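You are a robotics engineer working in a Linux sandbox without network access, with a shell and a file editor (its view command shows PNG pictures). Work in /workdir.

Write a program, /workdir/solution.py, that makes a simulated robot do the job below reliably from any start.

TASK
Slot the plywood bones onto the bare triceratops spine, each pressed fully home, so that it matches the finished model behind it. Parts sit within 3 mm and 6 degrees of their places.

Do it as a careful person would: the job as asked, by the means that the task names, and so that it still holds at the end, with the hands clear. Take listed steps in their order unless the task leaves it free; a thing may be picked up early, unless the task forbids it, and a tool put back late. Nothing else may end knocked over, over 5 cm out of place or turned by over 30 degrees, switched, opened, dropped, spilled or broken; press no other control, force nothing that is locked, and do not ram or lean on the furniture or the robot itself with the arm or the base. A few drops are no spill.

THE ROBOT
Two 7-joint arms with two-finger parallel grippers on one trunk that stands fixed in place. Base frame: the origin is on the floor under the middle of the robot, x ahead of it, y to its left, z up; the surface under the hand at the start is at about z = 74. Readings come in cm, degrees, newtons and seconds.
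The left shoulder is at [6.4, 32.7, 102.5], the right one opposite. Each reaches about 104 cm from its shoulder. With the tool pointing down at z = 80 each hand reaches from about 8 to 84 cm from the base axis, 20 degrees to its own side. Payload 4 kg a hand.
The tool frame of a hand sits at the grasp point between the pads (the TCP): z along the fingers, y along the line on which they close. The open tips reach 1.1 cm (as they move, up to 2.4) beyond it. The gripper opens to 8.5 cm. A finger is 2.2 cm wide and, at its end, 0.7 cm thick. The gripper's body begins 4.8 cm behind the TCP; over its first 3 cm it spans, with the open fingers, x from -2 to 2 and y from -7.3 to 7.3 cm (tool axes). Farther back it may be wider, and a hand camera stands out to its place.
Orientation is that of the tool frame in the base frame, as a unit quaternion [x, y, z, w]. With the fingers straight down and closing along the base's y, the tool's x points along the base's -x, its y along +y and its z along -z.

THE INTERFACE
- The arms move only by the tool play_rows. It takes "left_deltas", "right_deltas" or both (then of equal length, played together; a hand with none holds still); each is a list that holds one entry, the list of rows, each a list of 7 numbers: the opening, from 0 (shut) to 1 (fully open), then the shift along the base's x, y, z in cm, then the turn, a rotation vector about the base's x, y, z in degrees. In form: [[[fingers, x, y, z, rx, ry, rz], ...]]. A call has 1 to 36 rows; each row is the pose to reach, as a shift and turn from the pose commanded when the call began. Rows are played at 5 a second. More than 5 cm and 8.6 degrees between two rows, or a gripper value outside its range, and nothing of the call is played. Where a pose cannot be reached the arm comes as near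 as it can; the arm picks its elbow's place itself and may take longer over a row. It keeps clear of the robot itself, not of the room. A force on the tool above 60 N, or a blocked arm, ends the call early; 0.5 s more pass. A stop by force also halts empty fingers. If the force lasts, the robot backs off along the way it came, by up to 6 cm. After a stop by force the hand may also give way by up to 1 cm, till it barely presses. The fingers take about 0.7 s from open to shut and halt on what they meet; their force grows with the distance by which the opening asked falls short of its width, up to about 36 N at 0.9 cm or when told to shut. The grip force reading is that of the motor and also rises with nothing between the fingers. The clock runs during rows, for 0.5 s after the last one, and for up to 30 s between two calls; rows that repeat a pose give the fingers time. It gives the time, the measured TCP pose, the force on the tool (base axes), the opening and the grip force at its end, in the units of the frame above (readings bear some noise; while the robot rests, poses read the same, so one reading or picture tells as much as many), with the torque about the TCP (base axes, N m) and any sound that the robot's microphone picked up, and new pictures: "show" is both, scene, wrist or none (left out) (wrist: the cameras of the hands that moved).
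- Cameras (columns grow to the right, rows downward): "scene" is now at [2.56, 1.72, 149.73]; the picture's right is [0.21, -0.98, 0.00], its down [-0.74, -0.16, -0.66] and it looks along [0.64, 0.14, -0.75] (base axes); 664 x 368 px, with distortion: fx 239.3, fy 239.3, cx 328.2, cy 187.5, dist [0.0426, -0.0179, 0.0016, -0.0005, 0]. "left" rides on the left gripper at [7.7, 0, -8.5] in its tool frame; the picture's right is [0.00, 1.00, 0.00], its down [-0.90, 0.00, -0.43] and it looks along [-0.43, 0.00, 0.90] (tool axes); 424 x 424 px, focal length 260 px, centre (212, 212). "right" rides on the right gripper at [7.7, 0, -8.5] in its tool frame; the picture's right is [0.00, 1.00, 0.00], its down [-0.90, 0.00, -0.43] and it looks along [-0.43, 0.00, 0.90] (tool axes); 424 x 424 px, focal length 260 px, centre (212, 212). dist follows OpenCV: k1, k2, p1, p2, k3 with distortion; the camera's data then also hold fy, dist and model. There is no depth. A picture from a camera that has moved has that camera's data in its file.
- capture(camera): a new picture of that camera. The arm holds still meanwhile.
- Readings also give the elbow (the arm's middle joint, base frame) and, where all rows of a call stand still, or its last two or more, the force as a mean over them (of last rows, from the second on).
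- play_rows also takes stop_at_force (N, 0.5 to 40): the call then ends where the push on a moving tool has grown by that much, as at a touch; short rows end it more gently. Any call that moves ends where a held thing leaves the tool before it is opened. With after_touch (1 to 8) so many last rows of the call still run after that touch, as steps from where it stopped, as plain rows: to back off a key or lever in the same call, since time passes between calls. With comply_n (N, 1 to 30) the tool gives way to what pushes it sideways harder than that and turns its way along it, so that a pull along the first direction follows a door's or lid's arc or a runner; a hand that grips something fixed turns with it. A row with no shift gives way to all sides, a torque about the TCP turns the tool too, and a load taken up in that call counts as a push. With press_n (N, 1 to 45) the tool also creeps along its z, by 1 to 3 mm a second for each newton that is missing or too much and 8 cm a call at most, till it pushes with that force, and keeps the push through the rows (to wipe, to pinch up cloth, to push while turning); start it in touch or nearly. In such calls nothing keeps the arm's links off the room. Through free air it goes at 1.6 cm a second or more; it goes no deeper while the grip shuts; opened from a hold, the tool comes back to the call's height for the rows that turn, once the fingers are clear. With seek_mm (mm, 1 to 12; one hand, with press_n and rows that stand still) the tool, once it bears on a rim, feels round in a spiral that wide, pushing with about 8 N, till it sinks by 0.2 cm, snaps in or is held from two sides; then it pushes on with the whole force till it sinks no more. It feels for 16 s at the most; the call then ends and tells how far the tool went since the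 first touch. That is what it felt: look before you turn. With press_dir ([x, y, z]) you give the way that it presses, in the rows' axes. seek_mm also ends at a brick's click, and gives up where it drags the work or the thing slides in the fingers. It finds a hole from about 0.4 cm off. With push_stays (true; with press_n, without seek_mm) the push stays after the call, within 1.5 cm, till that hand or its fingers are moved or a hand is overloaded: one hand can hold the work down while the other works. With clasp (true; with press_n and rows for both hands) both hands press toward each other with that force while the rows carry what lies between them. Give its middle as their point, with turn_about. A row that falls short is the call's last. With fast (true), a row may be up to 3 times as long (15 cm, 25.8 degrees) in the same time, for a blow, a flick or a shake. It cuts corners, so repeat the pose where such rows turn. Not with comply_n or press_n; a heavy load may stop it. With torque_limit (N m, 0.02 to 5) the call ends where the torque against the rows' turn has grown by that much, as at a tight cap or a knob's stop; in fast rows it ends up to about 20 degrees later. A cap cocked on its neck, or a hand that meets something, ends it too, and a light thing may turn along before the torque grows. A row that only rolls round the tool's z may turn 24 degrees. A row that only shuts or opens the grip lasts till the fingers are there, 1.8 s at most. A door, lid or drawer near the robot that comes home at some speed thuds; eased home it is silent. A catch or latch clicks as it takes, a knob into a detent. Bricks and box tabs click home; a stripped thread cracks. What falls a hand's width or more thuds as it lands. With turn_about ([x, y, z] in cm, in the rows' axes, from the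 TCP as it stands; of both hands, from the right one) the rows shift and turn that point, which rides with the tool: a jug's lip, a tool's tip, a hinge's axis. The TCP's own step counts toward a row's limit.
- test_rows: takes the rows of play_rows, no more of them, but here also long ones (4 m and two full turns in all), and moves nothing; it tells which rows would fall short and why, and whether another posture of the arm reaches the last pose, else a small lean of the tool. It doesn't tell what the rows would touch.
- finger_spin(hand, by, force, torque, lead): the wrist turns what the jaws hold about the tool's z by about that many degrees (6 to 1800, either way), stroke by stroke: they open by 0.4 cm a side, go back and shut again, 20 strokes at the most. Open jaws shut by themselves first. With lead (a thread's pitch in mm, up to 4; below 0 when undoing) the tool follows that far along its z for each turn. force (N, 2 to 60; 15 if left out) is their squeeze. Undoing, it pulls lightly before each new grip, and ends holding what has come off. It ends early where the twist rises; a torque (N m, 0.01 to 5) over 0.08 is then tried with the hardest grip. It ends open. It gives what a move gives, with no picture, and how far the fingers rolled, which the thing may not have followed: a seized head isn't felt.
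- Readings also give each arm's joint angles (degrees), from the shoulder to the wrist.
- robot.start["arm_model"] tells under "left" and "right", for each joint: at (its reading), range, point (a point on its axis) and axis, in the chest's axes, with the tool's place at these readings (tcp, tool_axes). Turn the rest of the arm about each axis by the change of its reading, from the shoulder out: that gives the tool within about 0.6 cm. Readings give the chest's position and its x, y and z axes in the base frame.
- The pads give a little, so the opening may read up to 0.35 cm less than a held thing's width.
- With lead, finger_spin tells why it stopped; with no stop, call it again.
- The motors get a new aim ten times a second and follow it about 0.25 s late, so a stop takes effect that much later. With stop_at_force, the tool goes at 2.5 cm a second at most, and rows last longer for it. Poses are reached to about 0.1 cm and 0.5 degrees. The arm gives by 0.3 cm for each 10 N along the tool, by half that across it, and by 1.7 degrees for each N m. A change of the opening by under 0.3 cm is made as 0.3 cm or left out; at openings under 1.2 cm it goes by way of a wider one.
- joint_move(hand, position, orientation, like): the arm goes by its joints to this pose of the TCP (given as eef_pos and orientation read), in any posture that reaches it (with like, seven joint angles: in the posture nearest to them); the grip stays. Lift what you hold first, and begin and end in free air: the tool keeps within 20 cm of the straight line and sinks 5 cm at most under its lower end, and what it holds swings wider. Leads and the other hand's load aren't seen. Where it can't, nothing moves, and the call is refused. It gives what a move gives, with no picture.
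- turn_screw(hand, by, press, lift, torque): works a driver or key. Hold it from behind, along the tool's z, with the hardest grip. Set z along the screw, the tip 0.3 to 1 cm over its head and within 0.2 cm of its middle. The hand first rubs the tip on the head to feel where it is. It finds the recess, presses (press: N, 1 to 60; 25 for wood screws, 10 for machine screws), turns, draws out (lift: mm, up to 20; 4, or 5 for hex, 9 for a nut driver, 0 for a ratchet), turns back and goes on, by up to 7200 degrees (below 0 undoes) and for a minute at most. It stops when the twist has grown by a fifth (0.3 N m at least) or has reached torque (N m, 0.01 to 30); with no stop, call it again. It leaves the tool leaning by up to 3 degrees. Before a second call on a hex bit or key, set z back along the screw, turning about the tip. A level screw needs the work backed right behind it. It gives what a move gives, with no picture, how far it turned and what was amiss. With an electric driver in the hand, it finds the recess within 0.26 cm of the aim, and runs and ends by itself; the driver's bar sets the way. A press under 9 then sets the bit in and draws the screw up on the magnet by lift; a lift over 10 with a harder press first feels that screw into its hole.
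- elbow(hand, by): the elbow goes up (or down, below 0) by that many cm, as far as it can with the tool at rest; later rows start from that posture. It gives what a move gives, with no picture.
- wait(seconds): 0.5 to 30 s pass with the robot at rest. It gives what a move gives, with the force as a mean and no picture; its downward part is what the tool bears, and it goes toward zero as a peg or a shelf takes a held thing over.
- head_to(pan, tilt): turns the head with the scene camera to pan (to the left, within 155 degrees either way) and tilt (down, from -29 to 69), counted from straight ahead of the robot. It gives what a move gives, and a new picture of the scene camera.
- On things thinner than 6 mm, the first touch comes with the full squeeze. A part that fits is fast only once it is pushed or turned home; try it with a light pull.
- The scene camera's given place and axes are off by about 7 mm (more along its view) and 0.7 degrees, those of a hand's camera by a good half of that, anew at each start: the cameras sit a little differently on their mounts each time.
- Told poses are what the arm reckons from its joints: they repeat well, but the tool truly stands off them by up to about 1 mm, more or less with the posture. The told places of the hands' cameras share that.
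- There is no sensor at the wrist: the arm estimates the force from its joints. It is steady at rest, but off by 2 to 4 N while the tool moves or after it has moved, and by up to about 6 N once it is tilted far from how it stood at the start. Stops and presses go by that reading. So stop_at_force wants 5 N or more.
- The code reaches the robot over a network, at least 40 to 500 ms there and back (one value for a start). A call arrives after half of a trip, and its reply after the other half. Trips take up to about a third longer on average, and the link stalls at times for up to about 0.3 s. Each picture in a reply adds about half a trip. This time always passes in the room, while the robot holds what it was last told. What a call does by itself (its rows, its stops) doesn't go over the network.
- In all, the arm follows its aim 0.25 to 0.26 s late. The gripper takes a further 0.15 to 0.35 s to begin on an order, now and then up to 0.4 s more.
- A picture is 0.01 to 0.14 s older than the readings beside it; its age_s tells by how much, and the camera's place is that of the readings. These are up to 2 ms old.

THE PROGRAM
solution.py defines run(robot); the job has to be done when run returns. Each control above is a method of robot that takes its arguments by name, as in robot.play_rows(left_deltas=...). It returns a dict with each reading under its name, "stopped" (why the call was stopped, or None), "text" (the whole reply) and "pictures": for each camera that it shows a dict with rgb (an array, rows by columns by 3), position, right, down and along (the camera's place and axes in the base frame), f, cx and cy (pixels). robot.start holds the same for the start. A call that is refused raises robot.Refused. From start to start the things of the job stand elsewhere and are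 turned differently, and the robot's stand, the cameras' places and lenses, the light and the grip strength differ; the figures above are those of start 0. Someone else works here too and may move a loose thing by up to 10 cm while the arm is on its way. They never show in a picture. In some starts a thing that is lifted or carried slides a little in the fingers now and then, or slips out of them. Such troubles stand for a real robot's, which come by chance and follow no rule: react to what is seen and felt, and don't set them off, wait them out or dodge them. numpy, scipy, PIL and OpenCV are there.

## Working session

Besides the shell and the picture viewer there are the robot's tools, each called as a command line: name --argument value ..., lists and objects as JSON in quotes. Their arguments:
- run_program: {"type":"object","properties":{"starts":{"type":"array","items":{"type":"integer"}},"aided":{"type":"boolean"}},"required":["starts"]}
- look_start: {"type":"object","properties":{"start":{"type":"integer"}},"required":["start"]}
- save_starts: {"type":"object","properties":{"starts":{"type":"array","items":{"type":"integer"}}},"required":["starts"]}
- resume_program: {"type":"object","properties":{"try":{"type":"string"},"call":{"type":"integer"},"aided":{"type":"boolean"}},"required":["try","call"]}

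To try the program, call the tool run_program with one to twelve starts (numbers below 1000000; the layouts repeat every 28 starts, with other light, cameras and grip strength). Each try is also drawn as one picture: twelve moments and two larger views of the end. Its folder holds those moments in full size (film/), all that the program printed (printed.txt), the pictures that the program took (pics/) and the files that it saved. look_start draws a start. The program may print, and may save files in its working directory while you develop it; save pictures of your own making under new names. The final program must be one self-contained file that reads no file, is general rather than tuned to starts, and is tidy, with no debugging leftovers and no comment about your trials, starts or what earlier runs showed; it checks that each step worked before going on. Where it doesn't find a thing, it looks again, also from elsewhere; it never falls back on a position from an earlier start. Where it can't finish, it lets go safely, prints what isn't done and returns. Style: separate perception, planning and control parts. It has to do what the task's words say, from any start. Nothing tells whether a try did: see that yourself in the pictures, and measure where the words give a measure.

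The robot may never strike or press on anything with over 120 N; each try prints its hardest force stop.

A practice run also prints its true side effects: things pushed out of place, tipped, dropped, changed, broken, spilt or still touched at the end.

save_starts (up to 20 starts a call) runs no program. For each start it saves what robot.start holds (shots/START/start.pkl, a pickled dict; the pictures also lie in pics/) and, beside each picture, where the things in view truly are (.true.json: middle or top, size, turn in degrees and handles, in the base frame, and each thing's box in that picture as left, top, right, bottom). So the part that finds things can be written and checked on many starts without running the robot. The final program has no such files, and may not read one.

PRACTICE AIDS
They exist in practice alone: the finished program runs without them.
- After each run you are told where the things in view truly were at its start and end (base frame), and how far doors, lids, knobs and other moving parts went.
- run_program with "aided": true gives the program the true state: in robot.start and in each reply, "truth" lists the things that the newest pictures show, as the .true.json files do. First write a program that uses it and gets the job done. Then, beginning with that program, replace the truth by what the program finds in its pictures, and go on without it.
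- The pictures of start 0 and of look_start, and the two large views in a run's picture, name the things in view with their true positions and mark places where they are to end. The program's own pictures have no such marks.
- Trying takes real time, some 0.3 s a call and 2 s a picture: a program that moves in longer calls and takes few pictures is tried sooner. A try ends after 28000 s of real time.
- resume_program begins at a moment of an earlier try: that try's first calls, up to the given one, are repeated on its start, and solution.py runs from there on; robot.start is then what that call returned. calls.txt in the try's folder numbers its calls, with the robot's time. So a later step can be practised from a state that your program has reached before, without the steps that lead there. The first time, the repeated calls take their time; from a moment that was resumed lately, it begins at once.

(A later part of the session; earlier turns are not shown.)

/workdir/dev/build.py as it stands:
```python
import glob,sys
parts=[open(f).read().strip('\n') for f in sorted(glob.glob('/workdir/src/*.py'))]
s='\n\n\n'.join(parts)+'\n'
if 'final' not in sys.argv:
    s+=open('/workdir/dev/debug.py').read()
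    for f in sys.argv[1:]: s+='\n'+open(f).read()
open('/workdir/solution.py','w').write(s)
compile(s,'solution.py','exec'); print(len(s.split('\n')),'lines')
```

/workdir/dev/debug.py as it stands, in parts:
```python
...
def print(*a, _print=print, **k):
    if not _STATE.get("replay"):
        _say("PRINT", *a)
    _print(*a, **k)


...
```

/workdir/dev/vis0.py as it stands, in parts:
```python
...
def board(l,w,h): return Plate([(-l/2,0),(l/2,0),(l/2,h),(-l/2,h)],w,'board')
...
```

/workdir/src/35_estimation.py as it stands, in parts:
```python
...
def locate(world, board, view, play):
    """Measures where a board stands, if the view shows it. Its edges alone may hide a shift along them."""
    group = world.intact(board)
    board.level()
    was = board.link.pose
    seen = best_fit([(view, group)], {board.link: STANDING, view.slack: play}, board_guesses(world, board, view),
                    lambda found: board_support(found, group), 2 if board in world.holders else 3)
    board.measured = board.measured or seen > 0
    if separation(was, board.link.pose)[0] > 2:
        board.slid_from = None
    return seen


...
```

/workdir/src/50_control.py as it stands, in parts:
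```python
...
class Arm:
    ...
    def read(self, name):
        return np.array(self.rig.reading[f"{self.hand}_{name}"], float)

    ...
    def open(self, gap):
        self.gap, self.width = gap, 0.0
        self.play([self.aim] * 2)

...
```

run_program --starts '[187,188,189,190,191,192,193,194,197,202,205,210]'

```text
start 187: the program ran to its end; ended at 921 s after 416 calls; force stops 0; side effects: none; picture: runs/037_start187/film.png
truly, at the start (base frame, cm): dinosaur spine middle [68.0, -2.4, 80.8], turned -128.0 degrees; middle rib middle [69.8, 36.4, 78.1], turned 162.0 degrees; long rib middle [74.2, 35.7, 78.9], turned 162.0 degrees; short rib middle [65.6, 37.7, 77.4], turned 162.0 degrees; brown hip bone middle [71.3, 26.7, 77.3], turned 162.0 degrees; green hind leg middle [59.4, -26.7, 79.6], turned -91.0 degrees; green hind leg middle [59.3, -34.7, 79.6], turned -91.0 degrees; yellow shoulder bone middle [67.1, 28.0, 77.3], turned 162.0 degrees; blue foreleg middle [54.4, -26.6, 79.3], turned -91.0 degrees; blue foreleg middle [54.3, -34.6, 79.3], turned -91.0 degrees; orange frill middle [62.8, 28.9, 77.7], turned 162.0 degrees; leg holder middle [56.8, -30.6, 74.9], turned -91.0 degrees; bone holder middle [68.4, 31.8, 74.9], turned -108.0 degrees
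truly, at the end (base frame, cm): dinosaur spine middle [68.0, -2.4, 80.8], turned -128.0 degrees; middle rib middle [70.2, 0.4, 85.4], turned 53.0 degrees; long rib middle [68.5, -1.8, 84.6], turned 53.0 degrees; short rib middle [66.7, -4.0, 85.8], turned 52.0 degrees; brown hip bone middle [71.9, 2.6, 86.1], turned 53.0 degrees; green hind leg middle [75.2, 1.2, 81.8], turned -127.0 degrees; green hind leg middle [69.6, 5.4, 81.8], turned -128.0 degrees; yellow shoulder bone middle [65.0, -6.3, 85.6], turned 52.0 degrees; blue foreleg middle [54.4, -22.8, 76.3], turned -90.0 degrees; blue foreleg middle [54.4, -32.0, 77.1], turned -91.0 degrees; orange frill middle [63.0, -9.0, 86.1], turned 52.0 degrees; leg holder middle [56.8, -30.6, 74.9], turned -91.0 degrees
'numpy.bool'
foreleg: can't multiply sequence by non-int of type 'numpy.bool'
foreleg: can't multiply sequence by non-int of type 'numpy.bool'
foreleg: can't multiply sequence by non-int of type 'numpy.bool'
foreleg: can't multiply sequence by non-int of type 'numpy.bool'
foreleg: can't multiply sequence by non-int of type 'numpy.bool'
foreleg: can't multiply sequence by non-int of type 'numpy.bool'
foreleg: can't multiply sequence by non-int of type 'numpy.bool'
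foreleg: can't multiply sequence by non-int of type 'numpy.bool'
foreleg: can't multiply sequence by non-int of type 'numpy.bool'
foreleg: can't multiply sequence by non-int of type 'numpy.bool'
foreleg: can't multiply sequence by non-int of type 'numpy.bool'
foreleg: can't multiply sequence by non-int of type 'numpy.bool'
foreleg: can't multiply sequence by non-int of type 'numpy.bool'
foreleg: can't multiply sequence by non-int of type 'numpy.bool'
foreleg: can't multiply sequence by non-int of type 'numpy.bool'
foreleg: can't multiply sequence by non-int of type 'numpy.bool'
foreleg: can't multiply sequence by non-int of type 'numpy.bool'
foreleg: can't multiply sequence by non-int of type 'numpy.bool'
foreleg: can't multiply sequence by non-int of type 'numpy.bool'
foreleg: can't multiply sequence by non-int of type 'numpy.bool'
foreleg: can't multiply sequence by non-int of type 'numpy.bool'
foreleg: can't multiply sequence by non-int of type 'numpy.bool'
foreleg: can't multiply sequence by non-int of type 'numpy.bool'
foreleg: can't multiply sequence by non-int of type 'numpy.bool'
foreleg: can't multiply sequence by non-int of type 'numpy.bool'
foreleg: can't multiply sequence by non-int of type 'numpy.bool'
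foreleg: can't multiply sequence by non-int of type 'numpy.bool'
foreleg: can't multiply sequence by non-int of type 'numpy.bool'
foreleg: can't multiply sequence by non-int of type 'numpy.bool'
foreleg: can't multiply sequence by non-int of type 'numpy.bool'
foreleg: can't multiply sequence by non-int of type 'numpy.bool'
foreleg: can't multiply sequence by non-int of type 'numpy.bool'
foreleg: can't multiply sequence by non-int of type 'numpy.bool'
foreleg: can't multiply sequence by non-int of type 'numpy.bool'
foreleg: can't multiply sequence by non-int of type 'numpy.bool'
foreleg: can't multiply sequence by non-int of type 'numpy.bool'
foreleg: can't multiply sequence by non-int of type 'numpy.bool'
Not done: a foreleg is not on the spine.
Not done: a foreleg is not on the spine.

start 188: the program ran to its end; ended at 658 s after 269 calls; force stops 0; side effects: none; picture: runs/037_start188/film.png
truly, at the start (base frame, cm): dinosaur spine middle [65.3, 0.3, 80.8], turned -102.0 degrees; middle rib middle [60.4, 37.3, 78.1], turned 154.0 degrees; long rib middle [64.7, 36.0, 78.9], turned 154.0 degrees; short rib middle [56.4, 39.2, 77.4], turned 154.0 degrees; brown hip bone middle [60.5, 27.4, 77.3], turned 154.0 degrees; green hind leg middle [76.2, -30.7, 79.6], turned -108.0 degrees; green hind leg middle [73.7, -38.3, 79.6], turned -108.0 degrees; yellow shoulder bone middle [56.6, 29.3, 77.3], turned 154.0 degrees; blue foreleg middle [71.5, -29.1, 79.3], turned -108.0 degrees; blue foreleg middle [68.9, -36.7, 79.3], turned -108.0 degrees; orange frill middle [52.4, 30.8, 77.7], turned 154.0 degrees; bone holder middle [58.3, 32.9, 74.9], turned -116.0 degrees
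truly, at the end (base frame, cm): dinosaur spine middle [65.3, 0.3, 80.8], turned -102.0 degrees; middle rib middle [66.0, 3.8, 85.4], turned 78.0 degrees; long rib middle [65.4, 1.1, 84.6], turned 78.0 degrees; short rib middle [64.8, -1.7, 85.8], turned 78.0 degrees; brown hip bone middle [66.6, 6.5, 86.1], turned 78.0 degrees; green hind leg middle [63.4, 8.1, 81.8], turned -102.0 degrees; green hind leg middle [70.2, 6.6, 81.8], turned -102.0 degrees; yellow shoulder bone middle [64.2, -4.4, 85.6], turned 78.0 degrees; blue foreleg middle [60.6, -4.6, 81.4], turned -102.0 degrees; blue foreleg middle [67.5, -6.1, 81.4], turned -102.0 degrees; orange frill middle [63.5, -7.7, 86.1], turned 78.0 degrees; bone holder middle [58.2, 33.0, 74.9], turned -116.0 degrees

start 189: the program ran to its end; ended at 964 s after 357 calls; force stops 0; side effects: none; picture: runs/037_start189/film.png
truly, at the start (base frame, cm): dinosaur spine middle [62.6, -4.7, 80.8], turned 99.0 degrees; middle rib middle [72.2, 29.7, 78.1], turned 180.0 degrees; long rib middle [76.6, 30.4, 78.9], turned 180.0 degrees; short rib middle [67.8, 29.7, 77.4], turned 180.0 degrees; brown hip bone middle [76.5, 20.9, 77.3], turned 180.0 degrees; green hind leg middle [66.7, -30.8, 79.6], turned -114.0 degrees; green hind leg middle [63.4, -38.1, 79.6], turned -114.0 degrees; yellow shoulder bone middle [72.1, 20.9, 77.3], turned 180.0 degrees; blue foreleg middle [62.1, -28.7, 79.3], turned -114.0 degrees; blue foreleg middle [58.9, -36.1, 79.3], turned -114.0 degrees; orange frill middle [67.7, 20.4, 77.7], turned 180.0 degrees; leg holder middle [62.8, -33.4, 74.9], turned -114.0 degrees
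truly, at the end (base frame, cm): dinosaur spine middle [62.6, -4.7, 80.8], turned 99.0 degrees; middle rib middle [63.2, -8.2, 85.4], turned 99.0 degrees; long rib middle [62.7, -5.4, 84.6], turned -81.0 degrees; short rib middle [62.3, -2.7, 85.8], turned -81.0 degrees; brown hip bone middle [63.6, -11.0, 86.1], turned -81.0 degrees; green hind leg middle [67.2, -11.2, 81.8], turned 99.0 degrees; green hind leg middle [60.3, -12.4, 81.8], turned 99.0 degrees; yellow shoulder bone middle [61.9, 0.1, 85.6], turned -81.0 degrees; blue foreleg middle [58.3, 0.5, 81.4], turned 99.0 degrees; blue foreleg middle [65.2, 1.6, 81.4], turned 99.0 degrees; orange frill middle [61.3, 3.5, 86.1], turned -81.0 degrees; leg holder middle [62.8, -33.5, 74.9], turned -114.0 degrees
foreleg: the piece slipped out of the right hand
foreleg: the fingers did not find it in its holder
middle rib: the piece slipped out of the left hand

start 190: the program ran to its end; ended at 577 s after 238 calls; force stops 0; side effects: none; picture: runs/037_start190/film.png
truly, at the start (base frame, cm): dinosaur spine middle [51.9, 10.3, 80.8], turned -123.0 degrees; middle rib middle [53.1, 45.7, 78.1], turned 155.0 degrees; long rib middle [57.3, 44.5, 78.9], turned 155.0 degrees; short rib middle [49.1, 47.6, 77.4], turned 155.0 degrees; brown hip bone middle [53.3, 35.9, 77.3], turned 155.0 degrees; green hind leg middle [60.4, -21.9, 79.6], turned -124.0 degrees; green hind leg middle [55.9, -28.5, 79.6], turned -124.0 degrees; yellow shoulder bone middle [49.3, 37.8, 77.3], turned 155.0 degrees; blue foreleg middle [56.3, -19.0, 79.3], turned -124.0 degrees; blue foreleg middle [51.8, -25.7, 79.3], turned -124.0 degrees; orange frill middle [45.1, 39.2, 77.7], turned 155.0 degrees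; leg holder middle [56.1, -23.7, 74.9], turned -124.0 degrees; bone holder middle [51.0, 41.4, 74.9], turned -115.0 degrees
truly, at the end (base frame, cm): dinosaur spine middle [51.9, 10.3, 80.8], turned -123.0 degrees; middle rib middle [53.8, 13.2, 85.4], turned 57.0 degrees; long rib middle [52.3, 10.9, 84.6], turned 58.0 degrees; short rib middle [50.8, 8.5, 85.8], turned 57.0 degrees; brown hip bone middle [55.3, 15.6, 86.1], turned 57.0 degrees; green hind leg middle [52.8, 18.2, 81.8], turned -123.0 degrees; green hind leg middle [58.7, 14.4, 81.8], turned -123.0 degrees; yellow shoulder bone middle [49.3, 6.2, 85.6], turned 57.0 degrees; blue foreleg middle [45.8, 7.3, 81.4], turned -123.0 degrees; blue foreleg middle [51.7, 3.5, 81.4], turned -123.0 degrees; orange frill middle [47.4, 3.3, 86.1], turned 57.0 degrees; bone holder middle [51.0, 41.4, 74.9], turned -115.0 degrees

start 191: the program ran to its end; ended at 634 s after 257 calls; force stops 0; side effects: none; picture: runs/037_start191/film.png
truly, at the start (base frame, cm): dinosaur spine middle [69.1, 0.8, 80.8], turned 82.0 degrees; middle rib middle [74.9, 39.6, 78.1], turned 149.0 degrees; long rib middle [79.0, 37.9, 78.9], turned 149.0 degrees; short rib middle [71.1, 41.9, 77.4], turned 149.0 degrees; brown hip bone middle [74.1, 29.8, 77.3], turned 149.0 degrees; green hind leg middle [74.8, -28.3, 79.6], turned -111.0 degrees; green hind leg middle [71.9, -35.8, 79.6], turned -111.0 degrees; yellow shoulder bone middle [70.3, 32.1, 77.3], turned 149.0 degrees; blue foreleg middle [70.2, -26.5, 79.3], turned -111.0 degrees; blue foreleg middle [67.2, -33.9, 79.3], turned -111.0 degrees; orange frill middle [66.3, 33.9, 77.7], turned 149.0 degrees
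truly, at the end (base frame, cm): dinosaur spine middle [65.5, -0.9, 80.8], turned 62.0 degrees; middle rib middle [63.8, -4.0, 85.4], turned 61.0 degrees; long rib middle [65.1, -1.5, 84.6], turned 62.0 degrees; short rib middle [66.5, 0.9, 85.8], turned 61.0 degrees; brown hip bone middle [62.5, -6.5, 86.1], turned 62.0 degrees; green hind leg middle [65.1, -8.9, 81.8], turned 62.0 degrees; green hind leg middle [59.0, -5.6, 81.8], turned 62.0 degrees; yellow shoulder bone middle [67.8, 3.4, 85.6], turned 62.0 degrees; blue foreleg middle [71.3, 2.6, 81.4], turned 62.0 degrees; blue foreleg middle [65.2, 5.9, 81.4], turned 62.0 degrees; orange frill middle [69.4, 6.4, 86.1], turned 62.0 degrees

start 192: the program ran to its end; ended at 593 s after 251 calls; force stops 0; side effects: none; picture: runs/037_start192/film.png
truly, at the start (base frame, cm): dinosaur spine middle [61.1, -3.7, 80.8], turned 143.0 degrees; middle rib middle [52.5, 28.3, 78.1], turned -147.0 degrees; long rib middle [55.8, 31.3, 78.9], turned -147.0 degrees; short rib middle [48.8, 25.9, 77.4], turned -147.0 degrees; brown hip bone middle [61.0, 23.3, 77.3], turned -147.0 degrees; green hind leg middle [59.2, -29.1, 79.6], turned -114.0 degrees; green hind leg middle [55.9, -36.4, 79.6], turned -114.0 degrees; yellow shoulder bone middle [57.2, 20.9, 77.3], turned -147.0 degrees; blue foreleg middle [54.6, -27.1, 79.3], turned -114.0 degrees; blue foreleg middle [51.3, -34.4, 79.3], turned -114.0 degrees; orange frill middle [53.8, 18.1, 77.7], turned -147.0 degrees; bone holder middle [55.1, 24.3, 74.9], turned -57.0 degrees; leg holder middle [55.2, -31.7, 74.9], turned -114.0 degrees
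truly, at the end (base frame, cm): dinosaur spine middle [58.0, -1.8, 80.8], turned 142.0 degrees; middle rib middle [60.8, -4.0, 85.4], turned 142.0 degrees; long rib middle [58.6, -2.3, 84.6], turned 142.0 degrees; short rib middle [56.4, -0.6, 85.8], turned 142.0 degrees; brown hip bone middle [63.0, -5.7, 86.1], turned 142.0 degrees; green hind leg middle [65.8, -3.5, 81.8], turned 143.0 degrees; green hind leg middle [61.5, -9.0, 81.8], turned 142.0 degrees; yellow shoulder bone middle [54.2, 1.2, 85.6], turned 142.0 degrees; blue foreleg middle [55.6, 4.5, 81.4], turned 142.0 degrees; blue foreleg middle [51.3, -1.0, 81.4], turned 142.0 degrees; orange frill middle [51.5, 3.3, 86.1], turned 142.0 degrees; leg holder middle [55.3, -31.8, 74.9], turned -114.0 degrees

start 193: the program ran to its end; ended at 670 s after 236 calls; force stops 0; side effects: none; picture: runs/037_start193/film.png
truly, at the start (base frame, cm): dinosaur spine middle [48.3, -6.2, 80.8], turned 174.0 degrees; middle rib middle [57.1, 23.1, 78.1], turned -161.0 degrees; long rib middle [61.0, 25.1, 78.9], turned -161.0 degrees; short rib middle [52.9, 21.6, 77.4], turned -161.0 degrees; brown hip bone middle [64.1, 16.1, 77.3], turned -161.0 degrees; green hind leg middle [56.7, -32.4, 79.6], turned -90.0 degrees; green hind leg middle [56.8, -40.4, 79.6], turned -90.0 degrees; yellow shoulder bone middle [59.9, 14.7, 77.3], turned -161.0 degrees; blue foreleg middle [51.7, -32.5, 79.3], turned -90.0 degrees; blue foreleg middle [51.8, -40.5, 79.3], turned -90.0 degrees; orange frill middle [55.9, 12.8, 77.7], turned -161.0 degrees; bone holder middle [58.6, 18.5, 74.9], turned -71.0 degrees; leg holder middle [54.3, -36.4, 74.9], turned -90.0 degrees
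truly, at the end (base frame, cm): dinosaur spine middle [48.3, -6.2, 80.8], turned 174.0 degrees; middle rib middle [51.9, -6.6, 85.4], turned 175.0 degrees; long rib middle [49.1, -6.3, 84.6], turned 174.0 degrees; short rib middle [46.3, -6.0, 85.8], turned 174.0 degrees; brown hip bone middle [54.6, -6.9, 86.1], turned 174.0 degrees; green hind leg middle [55.1, -10.4, 81.8], turned 174.0 degrees; green hind leg middle [55.9, -3.5, 81.8], turned 174.0 degrees; yellow shoulder bone middle [43.5, -5.7, 85.6], turned 174.0 degrees; blue foreleg middle [42.2, -9.1, 81.4], turned 174.0 degrees; blue foreleg middle [42.9, -2.1, 81.4], turned 174.0 degrees; orange frill middle [40.1, -5.3, 86.1], turned 174.0 degrees; leg holder middle [54.2, -36.4, 74.9], turned -89.0 degrees

start 194: the program ran to its end; ended at 682 s after 252 calls; force stops 0; side effects: none; picture: runs/037_start194/film.png
truly, at the start (base frame, cm): dinosaur spine middle [69.4, 3.7, 80.8], turned -153.0 degrees; middle rib middle [50.3, 35.9, 78.1], turned -143.0 degrees; long rib middle [53.4, 39.1, 78.9], turned -143.0 degrees; short rib middle [46.8, 33.3, 77.4], turned -143.0 degrees; brown hip bone middle [59.1, 31.4, 77.3], turned -143.0 degrees; green hind leg middle [63.6, -22.5, 79.6], turned -59.0 degrees; green hind leg middle [67.7, -29.3, 79.6], turned -59.0 degrees; yellow shoulder bone middle [55.6, 28.8, 77.3], turned -143.0 degrees; blue foreleg middle [59.3, -25.0, 79.3], turned -59.0 degrees; blue foreleg middle [63.4, -31.9, 79.3], turned -59.0 degrees; orange frill middle [52.4, 25.8, 77.7], turned -143.0 degrees; bone holder middle [53.2, 32.0, 74.9], turned -53.0 degrees; leg holder middle [63.5, -27.1, 74.9], turned -59.0 degrees
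truly, at the end (base frame, cm): dinosaur spine middle [66.2, 1.8, 80.8], turned -153.0 degrees; middle rib middle [69.3, 3.4, 85.4], turned -152.0 degrees; long rib middle [66.8, 2.1, 84.6], turned -152.0 degrees; short rib middle [64.3, 0.8, 85.8], turned -152.0 degrees; brown hip bone middle [71.8, 4.7, 86.1], turned -153.0 degrees; green hind leg middle [74.2, 2.0, 81.8], turned -153.0 degrees; green hind leg middle [70.9, 8.2, 81.8], turned -152.0 degrees; yellow shoulder bone middle [61.8, -0.5, 85.6], turned -153.0 degrees; blue foreleg middle [62.6, -4.0, 81.4], turned -153.0 degrees; blue foreleg middle [59.4, 2.2, 81.4], turned -152.0 degrees; orange frill middle [58.8, -2.0, 86.1], turned -153.0 degrees; bone holder middle [53.2, 32.0, 74.9], turned -53.0 degrees

start 197: the program ran to its end; ended at 906 s after 312 calls; force stops 0; side effects: none; picture: runs/037_start197/film.png
truly, at the start (base frame, cm): dinosaur spine middle [57.8, -3.2, 80.8], turned 2.0 degrees; middle rib middle [49.8, 25.5, 78.1], turned -147.0 degrees; long rib middle [53.2, 28.5, 78.9], turned -147.0 degrees; short rib middle [46.2, 23.1, 77.4], turned -147.0 degrees; brown hip bone middle [58.3, 20.5, 77.3], turned -147.0 degrees; green hind leg middle [71.4, -29.4, 79.6], turned -64.0 degrees; green hind leg middle [74.9, -36.7, 79.6], turned -64.0 degrees; yellow shoulder bone middle [54.6, 18.1, 77.3], turned -147.0 degrees; blue foreleg middle [66.9, -31.6, 79.3], turned -64.0 degrees; blue foreleg middle [70.4, -38.8, 79.3], turned -64.0 degrees; orange frill middle [51.2, 15.3, 77.7], turned -147.0 degrees; bone holder middle [52.5, 21.5, 74.9], turned -57.0 degrees
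truly, at the end (base frame, cm): dinosaur spine middle [57.8, -3.2, 80.8], turned 2.0 degrees; middle rib middle [54.2, -3.4, 85.4], turned -178.0 degrees; long rib middle [57.0, -3.2, 84.6], turned -177.0 degrees; short rib middle [59.8, -3.1, 85.8], turned -177.0 degrees; brown hip bone middle [51.4, -3.5, 86.1], turned -178.0 degrees; green hind leg middle [50.4, 0.0, 81.8], turned 2.0 degrees; green hind leg middle [50.7, -7.0, 81.8], turned 2.0 degrees; yellow shoulder bone middle [62.6, -3.0, 85.6], turned -178.0 degrees; blue foreleg middle [63.7, -6.5, 81.4], turned 2.0 degrees; blue foreleg middle [63.4, 0.5, 81.4], turned 2.0 degrees; orange frill middle [66.0, -2.9, 86.1], turned -178.0 degrees
hind leg: the piece slipped out of the right hand
foreleg: the piece slipped out of the right hand

start 202: the program ran to its end; ended at 587 s after 244 calls; force stops 0; side effects: none; picture: runs/037_start202/film.png
truly, at the start (base frame, cm): dinosaur spine middle [58.1, 5.8, 80.8], turned -105.0 degrees; middle rib middle [65.7, 39.5, 78.1], turned 152.0 degrees; long rib middle [69.9, 38.1, 78.9], turned 152.0 degrees; short rib middle [61.8, 41.6, 77.4], turned 152.0 degrees; brown hip bone middle [65.4, 29.7, 77.3], turned 152.0 degrees; green hind leg middle [67.3, -21.8, 79.6], turned -61.0 degrees; green hind leg middle [71.2, -28.9, 79.6], turned -61.0 degrees; yellow shoulder bone middle [61.6, 31.8, 77.3], turned 152.0 degrees; blue foreleg middle [62.9, -24.2, 79.3], turned -61.0 degrees; blue foreleg middle [66.8, -31.2, 79.3], turned -61.0 degrees; orange frill middle [57.4, 33.4, 77.7], turned 152.0 degrees; bone holder middle [63.4, 35.3, 74.9], turned -118.0 degrees; leg holder middle [67.0, -26.5, 74.9], turned -61.0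 degrees
truly, at the end (base frame, cm): dinosaur spine middle [58.1, 5.8, 80.8], turned -105.0 degrees; middle rib middle [59.1, 9.2, 85.4], turned 75.0 degrees; long rib middle [58.3, 6.5, 84.6], turned 75.0 degrees; short rib middle [57.6, 3.8, 85.8], turned 75.0 degrees; brown hip bone middle [59.8, 11.9, 86.1], turned 75.0 degrees; green hind leg middle [63.4, 11.8, 81.8], turned -105.0 degrees; green hind leg middle [56.6, 13.6, 81.8], turned -105.0 degrees; yellow shoulder bone middle [56.9, 1.1, 85.6], turned 75.0 degrees; blue foreleg middle [60.0, -0.8, 81.4], turned -105.0 degrees; blue foreleg middle [53.3, 1.0, 81.4], turned -104.0 degrees; orange frill middle [56.0, -2.2, 86.1], turned 75.0 degrees; bone holder middle [63.4, 35.3, 74.9], turned -118.0 degrees

start 205: the program ran to its end; ended at 755 s after 285 calls; force stops 0; side effects: none; picture: runs/037_start205/film.png
truly, at the start (base frame, cm): dinosaur spine middle [70.9, 2.1, 80.8], turned -94.0 degrees; middle rib middle [56.2, 35.5, 78.1], turned -169.0 degrees; long rib middle [60.4, 37.0, 78.9], turned -169.0 degrees; short rib middle [51.9, 34.7, 77.4], turned -169.0 degrees; brown hip bone middle [62.1, 27.7, 77.3], turned -169.0 degrees; green hind leg middle [71.3, -23.2, 79.6], turned -62.0 degrees; green hind leg middle [75.1, -30.3, 79.6], turned -62.0 degrees; yellow shoulder bone middle [57.8, 26.9, 77.3], turned -169.0 degrees; blue foreleg middle [66.9, -25.6, 79.3], turned -62.0 degrees; blue foreleg middle [70.7, -32.6, 79.3], turned -62.0 degrees; orange frill middle [53.6, 25.6, 77.7], turned -169.0 degrees; bone holder middle [57.1, 30.8, 74.9], turned -79.0 degrees
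truly, at the end (base frame, cm): dinosaur spine middle [63.9, 1.8, 80.8], turned -86.0 degrees; middle rib middle [63.6, 5.4, 85.4], turned -86.0 degrees; long rib middle [63.8, 2.6, 84.6], turned -86.0 degrees; short rib middle [64.0, -0.2, 85.8], turned -86.0 degrees; brown hip bone middle [63.5, 8.2, 86.1], turned -86.0 degrees; green hind leg middle [66.9, 9.2, 81.8], turned -87.0 degrees; green hind leg middle [59.9, 8.8, 81.8], turned -87.0 degrees; yellow shoulder bone middle [64.2, -3.0, 85.6], turned -86.0 degrees; blue foreleg middle [60.8, -4.2, 81.4], turned -86.0 degrees; blue foreleg middle [67.7, -3.7, 81.4], turned -86.0 degrees; orange frill middle [64.4, -6.4, 86.1], turned -86.0 degrees; bone holder middle [57.1, 31.0, 74.9], turned -80.0 degrees
middle rib: the piece slipped out of the left hand

start 210: the program ran to its end; ended at 669 s after 260 calls; force stops 0; side effects: none; picture: runs/037_start210/film.png
truly, at the start (base frame, cm): dinosaur spine middle [71.1, -2.4, 80.8], turned -66.0 degrees; middle rib middle [68.1, 35.8, 78.1], turned 165.0 degrees; long rib middle [72.5, 35.3, 78.9], turned 165.0 degrees; short rib middle [63.8, 36.9, 77.4], turned 165.0 degrees; brown hip bone middle [70.1, 26.1, 77.3], turned 165.0 degrees; green hind leg middle [60.2, -29.2, 79.6], turned -102.0 degrees; green hind leg middle [58.5, -37.0, 79.6], turned -102.0 degrees; yellow shoulder bone middle [65.8, 27.2, 77.3], turned 165.0 degrees; blue foreleg middle [55.3, -28.1, 79.3], turned -102.0 degrees; blue foreleg middle [53.6, -36.0, 79.3], turned -102.0 degrees; orange frill middle [61.4, 27.9, 77.7], turned 165.0 degrees; leg holder middle [56.9, -32.6, 74.9], turned -102.0 degrees; bone holder middle [66.8, 31.1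, 74.9], turned -105.0 degrees
truly, at the end (base frame, cm): dinosaur spine middle [60.9, 2.2, 80.8], turned -65.0 degrees; middle rib middle [59.4, 5.4, 85.4], turned 115.0 degrees; long rib middle [60.6, 2.9, 84.6], turned 115.0 degrees; short rib middle [61.8, 0.3, 85.8], turned 115.0 degrees; brown hip bone middle [58.2, 7.9, 86.1], turned -65.0 degrees; green hind leg middle [54.7, 7.2, 81.8], turned -65.0 degrees; green hind leg middle [61.1, 10.2, 81.8], turned -66.0 degrees; yellow shoulder bone middle [63.0, -2.2, 85.6], turned 115.0 degrees; blue foreleg middle [60.2, -4.6, 81.4], turned -64.0 degrees; blue foreleg middle [66.6, -1.6, 81.4], turned -65.0 degrees; orange frill middle [64.4, -5.3, 86.1], turned 115.0 degrees; leg holder middle [56.7, -32.5, 74.9], turned -103.0 degrees
```

```bash
cd /workdir && uniq -c runs/037_start187/printed.txt; grep -n "\] \* \|\] \*" src/*.py | grep -v "np\.\|\[:, *None\]" ; ls runs/037_start187/pics | grep png | sed -n 30,75p | tr '\n' ' '; sed -n 1,219p src/20_kit.py | sed -n 95,219p
```

```text
      1 hind leg: the grasp does not suit its seat
      1 hind leg: the piece slipped out of the right hand
     54 foreleg: can't multiply sequence by non-int of type 'numpy.bool'
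      2 Not done: a foreleg is not on the spine.
src/20_kit.py:219:        return [self.plinth] * self.model.found + fixed + [piece for piece in self.pieces if piece.carrier.found]
src/30_perception.py:110:        pixels = points[:, :2] / points[:, 2:] * focal + centre
src/30_perception.py:168:            weighted = view.rgb[window] * weight
src/36_strays.py:215:        spun = [turned_about(best[2], best[2][:3, 1] * angle, middle) for angle in range(15, 360, 15)]
src/40_planning.py:233:    return 3 * direction[2] ** 2
src/45_regrasping.py:150:    aside = [turned_about(behind, behind[:3, 0] * angle, piece.middle) for angle in (40, -40, 25, -25)]
src/50_control.py:112:        self.play([self.aim] * 2)
src/60_job.py:85:        view.hide(centres[:13, None] + 0.8 * radii[:13, None, None] * CUBE, 0)
src/60_job.py:122:            for upset, roll in [(False, -60), (False, 60)] + [(True, 60), (True, -60)] * may_be_upset:
src/60_job.py:250:                preference = (facing(unit(piece.pose[:3, 1] * (1, 1, 0)), 40) if side is None
src/60_job.py:301:            piece.link.pose = shifted(piece.link.pose, (arm.tool - pressed)[:3, 3] * (1, 1, 0))
src/60_job.py:324:            arm.feel(arm.line(*[freed] * bool(arm.aim[2, 3] > freed[2, 3]), plan.tool), 2 * TOUCH)
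114_left.png 116_left.png 126_left.png 128_right.png 130_right.png 142_right.png 143_left.png 145_right.png 146_left.png 155_left.png 157_right.png 168_right.png 170_right.png 174_right.png 185_right.png 187_left.png 189_left.png 199_left.png 200_right.png 202_left.png 203_right.png 205_left.png 206_right.png 219_right.png 231_right.png 233_right.png 237_right.png 239_right.png 241_right.png 243_right.png 245_right.png 248_right.png 250_right.png 252_right.png 258_right.png 260_right.png 262_right.png 264_right.png 267_right.png 269_right.png 271_right.png 273_right.png 275_right.png 280_left.png 288_left.png 289_right.png def seat_of_leg(kind, side):
    """The pose, in the spine's frame, of a leg that is home on that side."""
    carrier = seat_on_spine(*CARRIERS[kind])
    return pose(transform(carrier, (side * LEG_SLOT[0], 0, LEG_SLOT[1])) - slot_end(kind))


def seats(ribs):
    """Every piece's kind and seat, in an order that leaves the fingers room."""
    return ([(kind, seat_on_spine(kind, slot)) for kind, slot in CARRIERS.values()]
            + [(kind, seat_of_leg(kind, side)) for kind in CARRIERS for side in (1, -1)]
            + [(kind, seat_on_spine(kind, slot)) for kind, slot in [*zip(ribs, (1, 2, 3)), ("frill", 5)]])


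def equivalents(kind, frame):
    """The poses in which a piece looks the same as at this one."""
    return [frame] if kind in CARRIERS else [frame, frame @ pose(yaw=180)]


class Body:
    """A plate that hangs on a chain of links."""

    def __init__(self, plate, chain):
        self.plate, self.chain = plate, chain

    @property
    def pose(self):
        return composed(self.chain)

    @property
    def middle(self):
        return transform(self.pose, self.plate.middle)

    def distances(self, points):
        """How far points lie outside the box around the plate."""
        local = transform(inverse(self.pose), points)
        return np.maximum(self.plate.low - local, local - self.plate.high).max(-1)


class Piece(Body):
    """A bone or leg. Its last link is its pose in whatever carries it."""

    def __init__(self, kind, carrier, frame):
        super().__init__(SHAPES[kind], [])
        self.kind, self.link, self.carrier, self.seat = kind, Link(), None, None
        self.first_place = Body(self.plate, [carrier.link, Link(frame)])
        self.put(carrier, frame)

    def put(self, carrier, frame):
        self.carrier, self.link.pose = carrier, np.array(frame)
        self.chain = [carrier.link, self.link]

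    def pass_to(self, carrier):
        """Leaves the piece where it is, with another carrier and no plan for its seat."""
        self.put(carrier, inverse(carrier.link.pose) @ self.pose)
        self.seat = None


class Board:
    """A holder, a stand or the table, with what is fixed to it.

    It is found when its place is roughly known, and measured once a hand's camera has seen it. A holder is upset if
    its pieces are not seen to stand in their slots.
    """

    def __init__(self, name, height=TABLE_HEIGHT):
        self.name, self.height, self.link = name, height, Link()
        self.found = self.measured = self.upset = False
        self.slid_from, self.not_at = None, []
        self.fixed = [Body(plate, [self.link, Link(pose(at))]) for plate, at in BOARDS.get(name, [])]

    @property
    def origin(self):
        """Where it belongs, even after the robot has slid it."""
        return self.link.pose if self.slid_from is None else self.slid_from

    def level(self):
        now = self.link.pose
        self.link.pose = pose((now[0, 3], now[1, 3], self.height), yaw=bearing(now[:, 0]))


class World:
    """What the robot believes to be where. A lost piece is carried by nowhere, at its last known pose."""

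    def __init__(self):
        self.table, self.nowhere, self.table_top = Board("table"), Board("nowhere"), None
        self.table.found = True
        self.holders = [Board(name) for name in STOCK]
        self.spine = Board("spine")
        self.model = Board("finished model", TABLE_HEIGHT + PLINTH_HEIGHT)
        self.boards = [*self.holders, self.spine, self.model]
        self.plinth = Body(block(29, 37, PLINTH_HEIGHT, "grey"),
                           [self.model.link, Link(pose((BASE_OFFSET, 0, -PLINTH_HEIGHT), yaw=115))])
        self.pieces = [Piece(kind, holder, pose((x, y, HOLDER_FLOOR)))
                       for holder in self.holders for kind, x, y in STOCK[holder.name]]
        self.dress_model(RIBS)

    def dress_model(self, ribs):
        self.model.fixed[len(STAND):] = [Piece(kind, self.model, seat) for kind, seat in seats(ribs)]

    def inside_table(self, points):
        """How far points lie within the edges of the table."""
        sides = ConvexHull(self.table_top).equations
        return -(points[..., :2] @ sides[:, :2].T + sides[:, 2]).max(-1)

    def ground(self):
        """The solid blocks on the table."""
        return [self.plinth] + [board.fixed[0] for board in self.boards]

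    def above_ground(self, points):
        """How far points lie outside the table and the blocks on it."""
        return np.min([points[..., 2] - TABLE_HEIGHT] + [body.distances(points) for body in self.ground()], 0)

    def on(self, carrier):
        return [piece for piece in self.pieces if piece.carrier is carrier]

    def group(self, board):
        return board.fixed + self.on(board)

    def intact(self, board):
        """What can be counted on to be seen of a board."""
        return board.fixed if board.upset else self.group(board)

    def bodies(self):
        fixed = [body for board in self.boards if board.found for body in board.fixed]
        return [self.plinth] * self.model.found + fixed + [piece for piece in self.pieces if piece.carrier.found]
```

View /workdir/runs/037_start187/film.png

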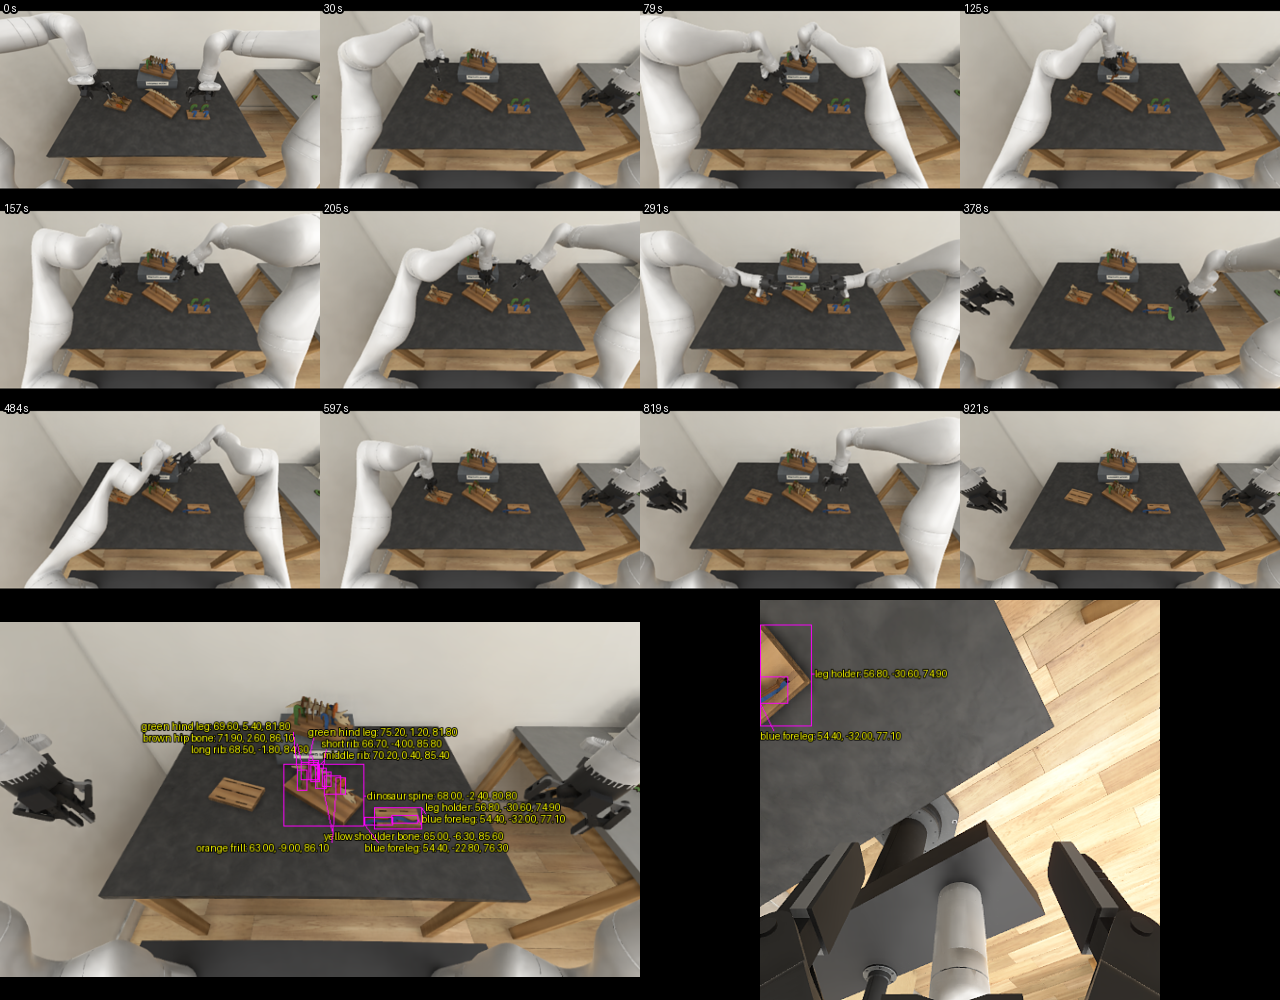

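```bash
cd /workdir && export OMP_NUM_THREADS=1 OPENBLAS_NUM_THREADS=1 && python3 - <<'E'
p='src/35_estimation.py'
s=open(p).read()
s=s.replace("board.measured = board.measured or seen > 0","board.measured = bool(board.measured or seen)")
open(p,'w').write(s)
E
python3 dev/build.py; python3 - <<'E'
import cv2,numpy as np
ims=[cv2.imread(f'/workdir/runs/037_start187/pics/{n}.png') for n in ('157_right','168_right','170_right','174_right','219_right','231_right')]
cv2.imwrite('/workdir/v/o.png',np.vstack([np.hstack(ims[:3]),np.hstack(ims[3:])]))
E
python3 -c "import coverage; print(coverage.__version__)"; python3 --version; cat dev/d4.py dev/d5.py dev/d2.py
```

```text
2979 lines
Python 3.13.15
# practice only: falsifies the believed places, which is the same as if someone had moved the boards
_d4 = {"blind": 0}
_sight4, _hover4, _measure4, _take4 = Job.sight, Job.hover, Job.measure, Job.take


def _rng4(job):
    if "rng" not in _d4:
        _d4["rng"] = np.random.default_rng(int(job.rig.reading["t"] * 1000))
    return _d4["rng"]


def _falsify(job, board):
    rng, was = _rng4(job), board.link.pose
    for _ in range(50):
        new = shifted(was, rng.uniform(3, 10) * turn(UP * rng.uniform(0, 360))[:, 0]) @ pose(yaw=rng.normal(0, 4))
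        board.link.pose = new
        others = cKDTree(cloud([b for o in job.world.boards if o is not board for b in o.fixed[:2]] + [job.world.plinth])[:, :2])
        if others.query(cloud(board.fixed[:2])[:, :2])[0].min() > 2 and new[0, 3] < max(was[0, 3] + 1, 64):
            _say("DROP moved", board.name, (new - was)[:2, 3])
            return True
    board.link.pose = was
    return False


def _sight(self, arm, board, tool):
    r = _sight4(self, arm, board, tool)
    if r and _d4.pop("armed", False):
        _falsify(self, board)
    return r


def _take(self, step):
    luck = _rng4(self).random()
    _d4["armed"], _d4["spine"] = luck < 0.15, 0.15 < luck < 0.33
    return _take4(self, step)


def _hover(self, arm, piece):
    if _d4.pop("spine", False) and _falsify(self, self.world.spine):
        _d4["blind"] = int(_rng4(self).integers(0, 3))
        _say("DROP blind", _d4["blind"])
    return _hover4(self, arm, piece)


def _measure(self, arm, piece):
    if _d4["blind"]:
        _d4["blind"] -= 1
        return
    return _measure4(self, arm, piece)


Job.sight, Job.hover, Job.measure, Job.take = _sight, _hover, _measure, _take
# practice only: lets pieces go on the way, to practise getting them back
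DROP_CHANCE = 0.3
_play, _take = Arm.play, Job.take


def _dropping_take(self, step):
    if "rng" not in _STATE:
        _STATE["rng"] = np.random.default_rng(int(self.rig.reading["t"] * 1000))
    rng = _STATE["rng"]
    _STATE["fuse"] = None
    _take(self, step)
    if rng.random() < (1 if step.kind == "frill" else 0.12):
        _STATE["fuse"] = int(rng.choice([rng.integers(1, 9), rng.integers(1, 30)]))


def _dropping_play(self, poses, **options):
    if self.width and _STATE.get("fuse") is not None:
        if _STATE["fuse"] < len(poses[:30]) and not options:
            cut, _STATE["fuse"] = _STATE["fuse"], None
            poses = (poses + poses[-1:] * 3)[:cut + 3]
            rows = [np.r_[0.2 * (i >= cut), t[:3, 3] - self.aim[:3, 3], turn_vector(t[:3, :3] @ self.aim[:3, :3].T)].tolist() for i, t in enumerate(poses)]
            _say("DROP")
            self.rig.call("play_rows", **{self.hand + "_deltas": [rows + rows[-1:] * 2]})
            self.aim = self.link.pose = self.tool
            return _play(self, [self.aim] * 3)
        _STATE["fuse"] = max(_STATE["fuse"] - len(poses), 0)
    return _play(self, poses, **options)


Job.take, Arm.play = _dropping_take, _dropping_play
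# practice only: lets pieces go on the way, to practise getting them back
DROP_CHANCE = 0.3
_play, _take = Arm.play, Job.take


def _dropping_take(self, step):
    if "rng" not in _STATE:
        _STATE["rng"] = np.random.default_rng(int(self.rig.reading["t"] * 1000))
    rng = _STATE["rng"]
    _STATE["fuse"] = None
    _take(self, step)
    if rng.random() < DROP_CHANCE:
        _STATE["fuse"] = int(rng.choice([rng.integers(1, 9), rng.integers(1, 30)]))


def _dropping_play(self, poses, **options):
    if self.width and _STATE.get("fuse") is not None:
        if _STATE["fuse"] < len(poses[:30]) and not options:
            cut, _STATE["fuse"] = _STATE["fuse"], None
            poses = (poses + poses[-1:] * 3)[:cut + 3]
            rows = [np.r_[0.2 * (i >= cut), t[:3, 3] - self.aim[:3, 3], turn_vector(t[:3, :3] @ self.aim[:3, :3].T)].tolist() for i, t in enumerate(poses)]
            _say("DROP")
            self.rig.call("play_rows", **{self.hand + "_deltas": [rows + rows[-1:] * 2]})
            self.aim = self.link.pose = self.tool
            return _play(self, [self.aim] * 3)
        _STATE["fuse"] = max(_STATE["fuse"] - len(poses), 0)
    return _play(self, poses, **options)


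Job.take, Arm.play = _dropping_take, _dropping_playTraceback (most recent call last):
  File "<string>", line 1, in <module>
    import coverage; print(coverage.__version__)
    ^^^^^^^^^^^^^^^
ModuleNotFoundError: No module named 'coverage'
```

View /workdir/v/o.png

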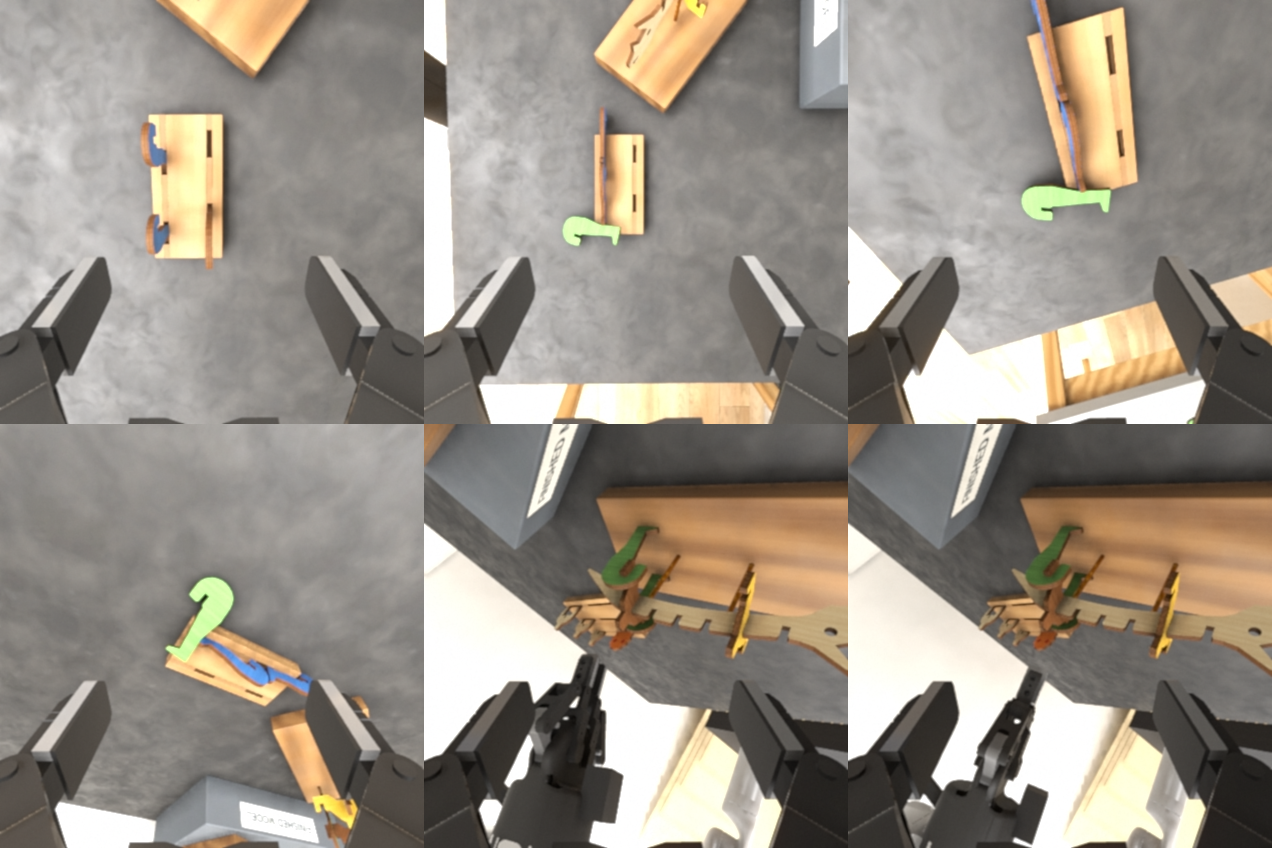

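run_program --starts '[187]' --aided true

```text
start 187: the program ran to its end; ended at 631 s after 263 calls; force stops 0; side effects: none; picture: runs/038_start187/film.png
truly, at the start (base frame, cm): dinosaur spine middle [68.0, -2.4, 80.8], turned -128.0 degrees; middle rib middle [69.8, 36.4, 78.1], turned 162.0 degrees; long rib middle [74.2, 35.7, 78.9], turned 162.0 degrees; short rib middle [65.6, 37.7, 77.4], turned 162.0 degrees; brown hip bone middle [71.3, 26.7, 77.3], turned 162.0 degrees; green hind leg middle [59.4, -26.7, 79.6], turned -91.0 degrees; green hind leg middle [59.3, -34.7, 79.6], turned -91.0 degrees; yellow shoulder bone middle [67.1, 28.0, 77.3], turned 162.0 degrees; blue foreleg middle [54.4, -26.6, 79.3], turned -91.0 degrees; blue foreleg middle [54.3, -34.6, 79.3], turned -91.0 degrees; orange frill middle [62.8, 28.9, 77.7], turned 162.0 degrees; leg holder middle [56.8, -30.6, 74.9], turned -91.0 degrees; bone holder middle [68.4, 31.8, 74.9], turned -108.0 degrees
truly, at the end (base frame, cm): dinosaur spine middle [68.0, -2.4, 80.8], turned -127.0 degrees; middle rib middle [70.2, 0.4, 85.4], turned 53.0 degrees; long rib middle [68.5, -1.8, 84.6], turned 53.0 degrees; short rib middle [66.7, -4.0, 85.8], turned 53.0 degrees; brown hip bone middle [71.9, 2.6, 86.1], turned 52.0 degrees; green hind leg middle [75.2, 1.2, 81.8], turned -128.0 degrees; green hind leg middle [69.6, 5.4, 81.8], turned -128.0 degrees; yellow shoulder bone middle [65.0, -6.3, 85.6], turned 52.0 degrees; blue foreleg middle [61.7, -4.9, 81.4], turned -127.0 degrees; blue foreleg middle [67.2, -9.2, 81.4], turned -128.0 degrees; orange frill middle [63.0, -9.0, 86.1], turned 52.0 degrees; leg holder middle [56.7, -30.6, 74.9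], turned -91.0 degrees
done 10 CPU 98 calls 263 t 630.8
```

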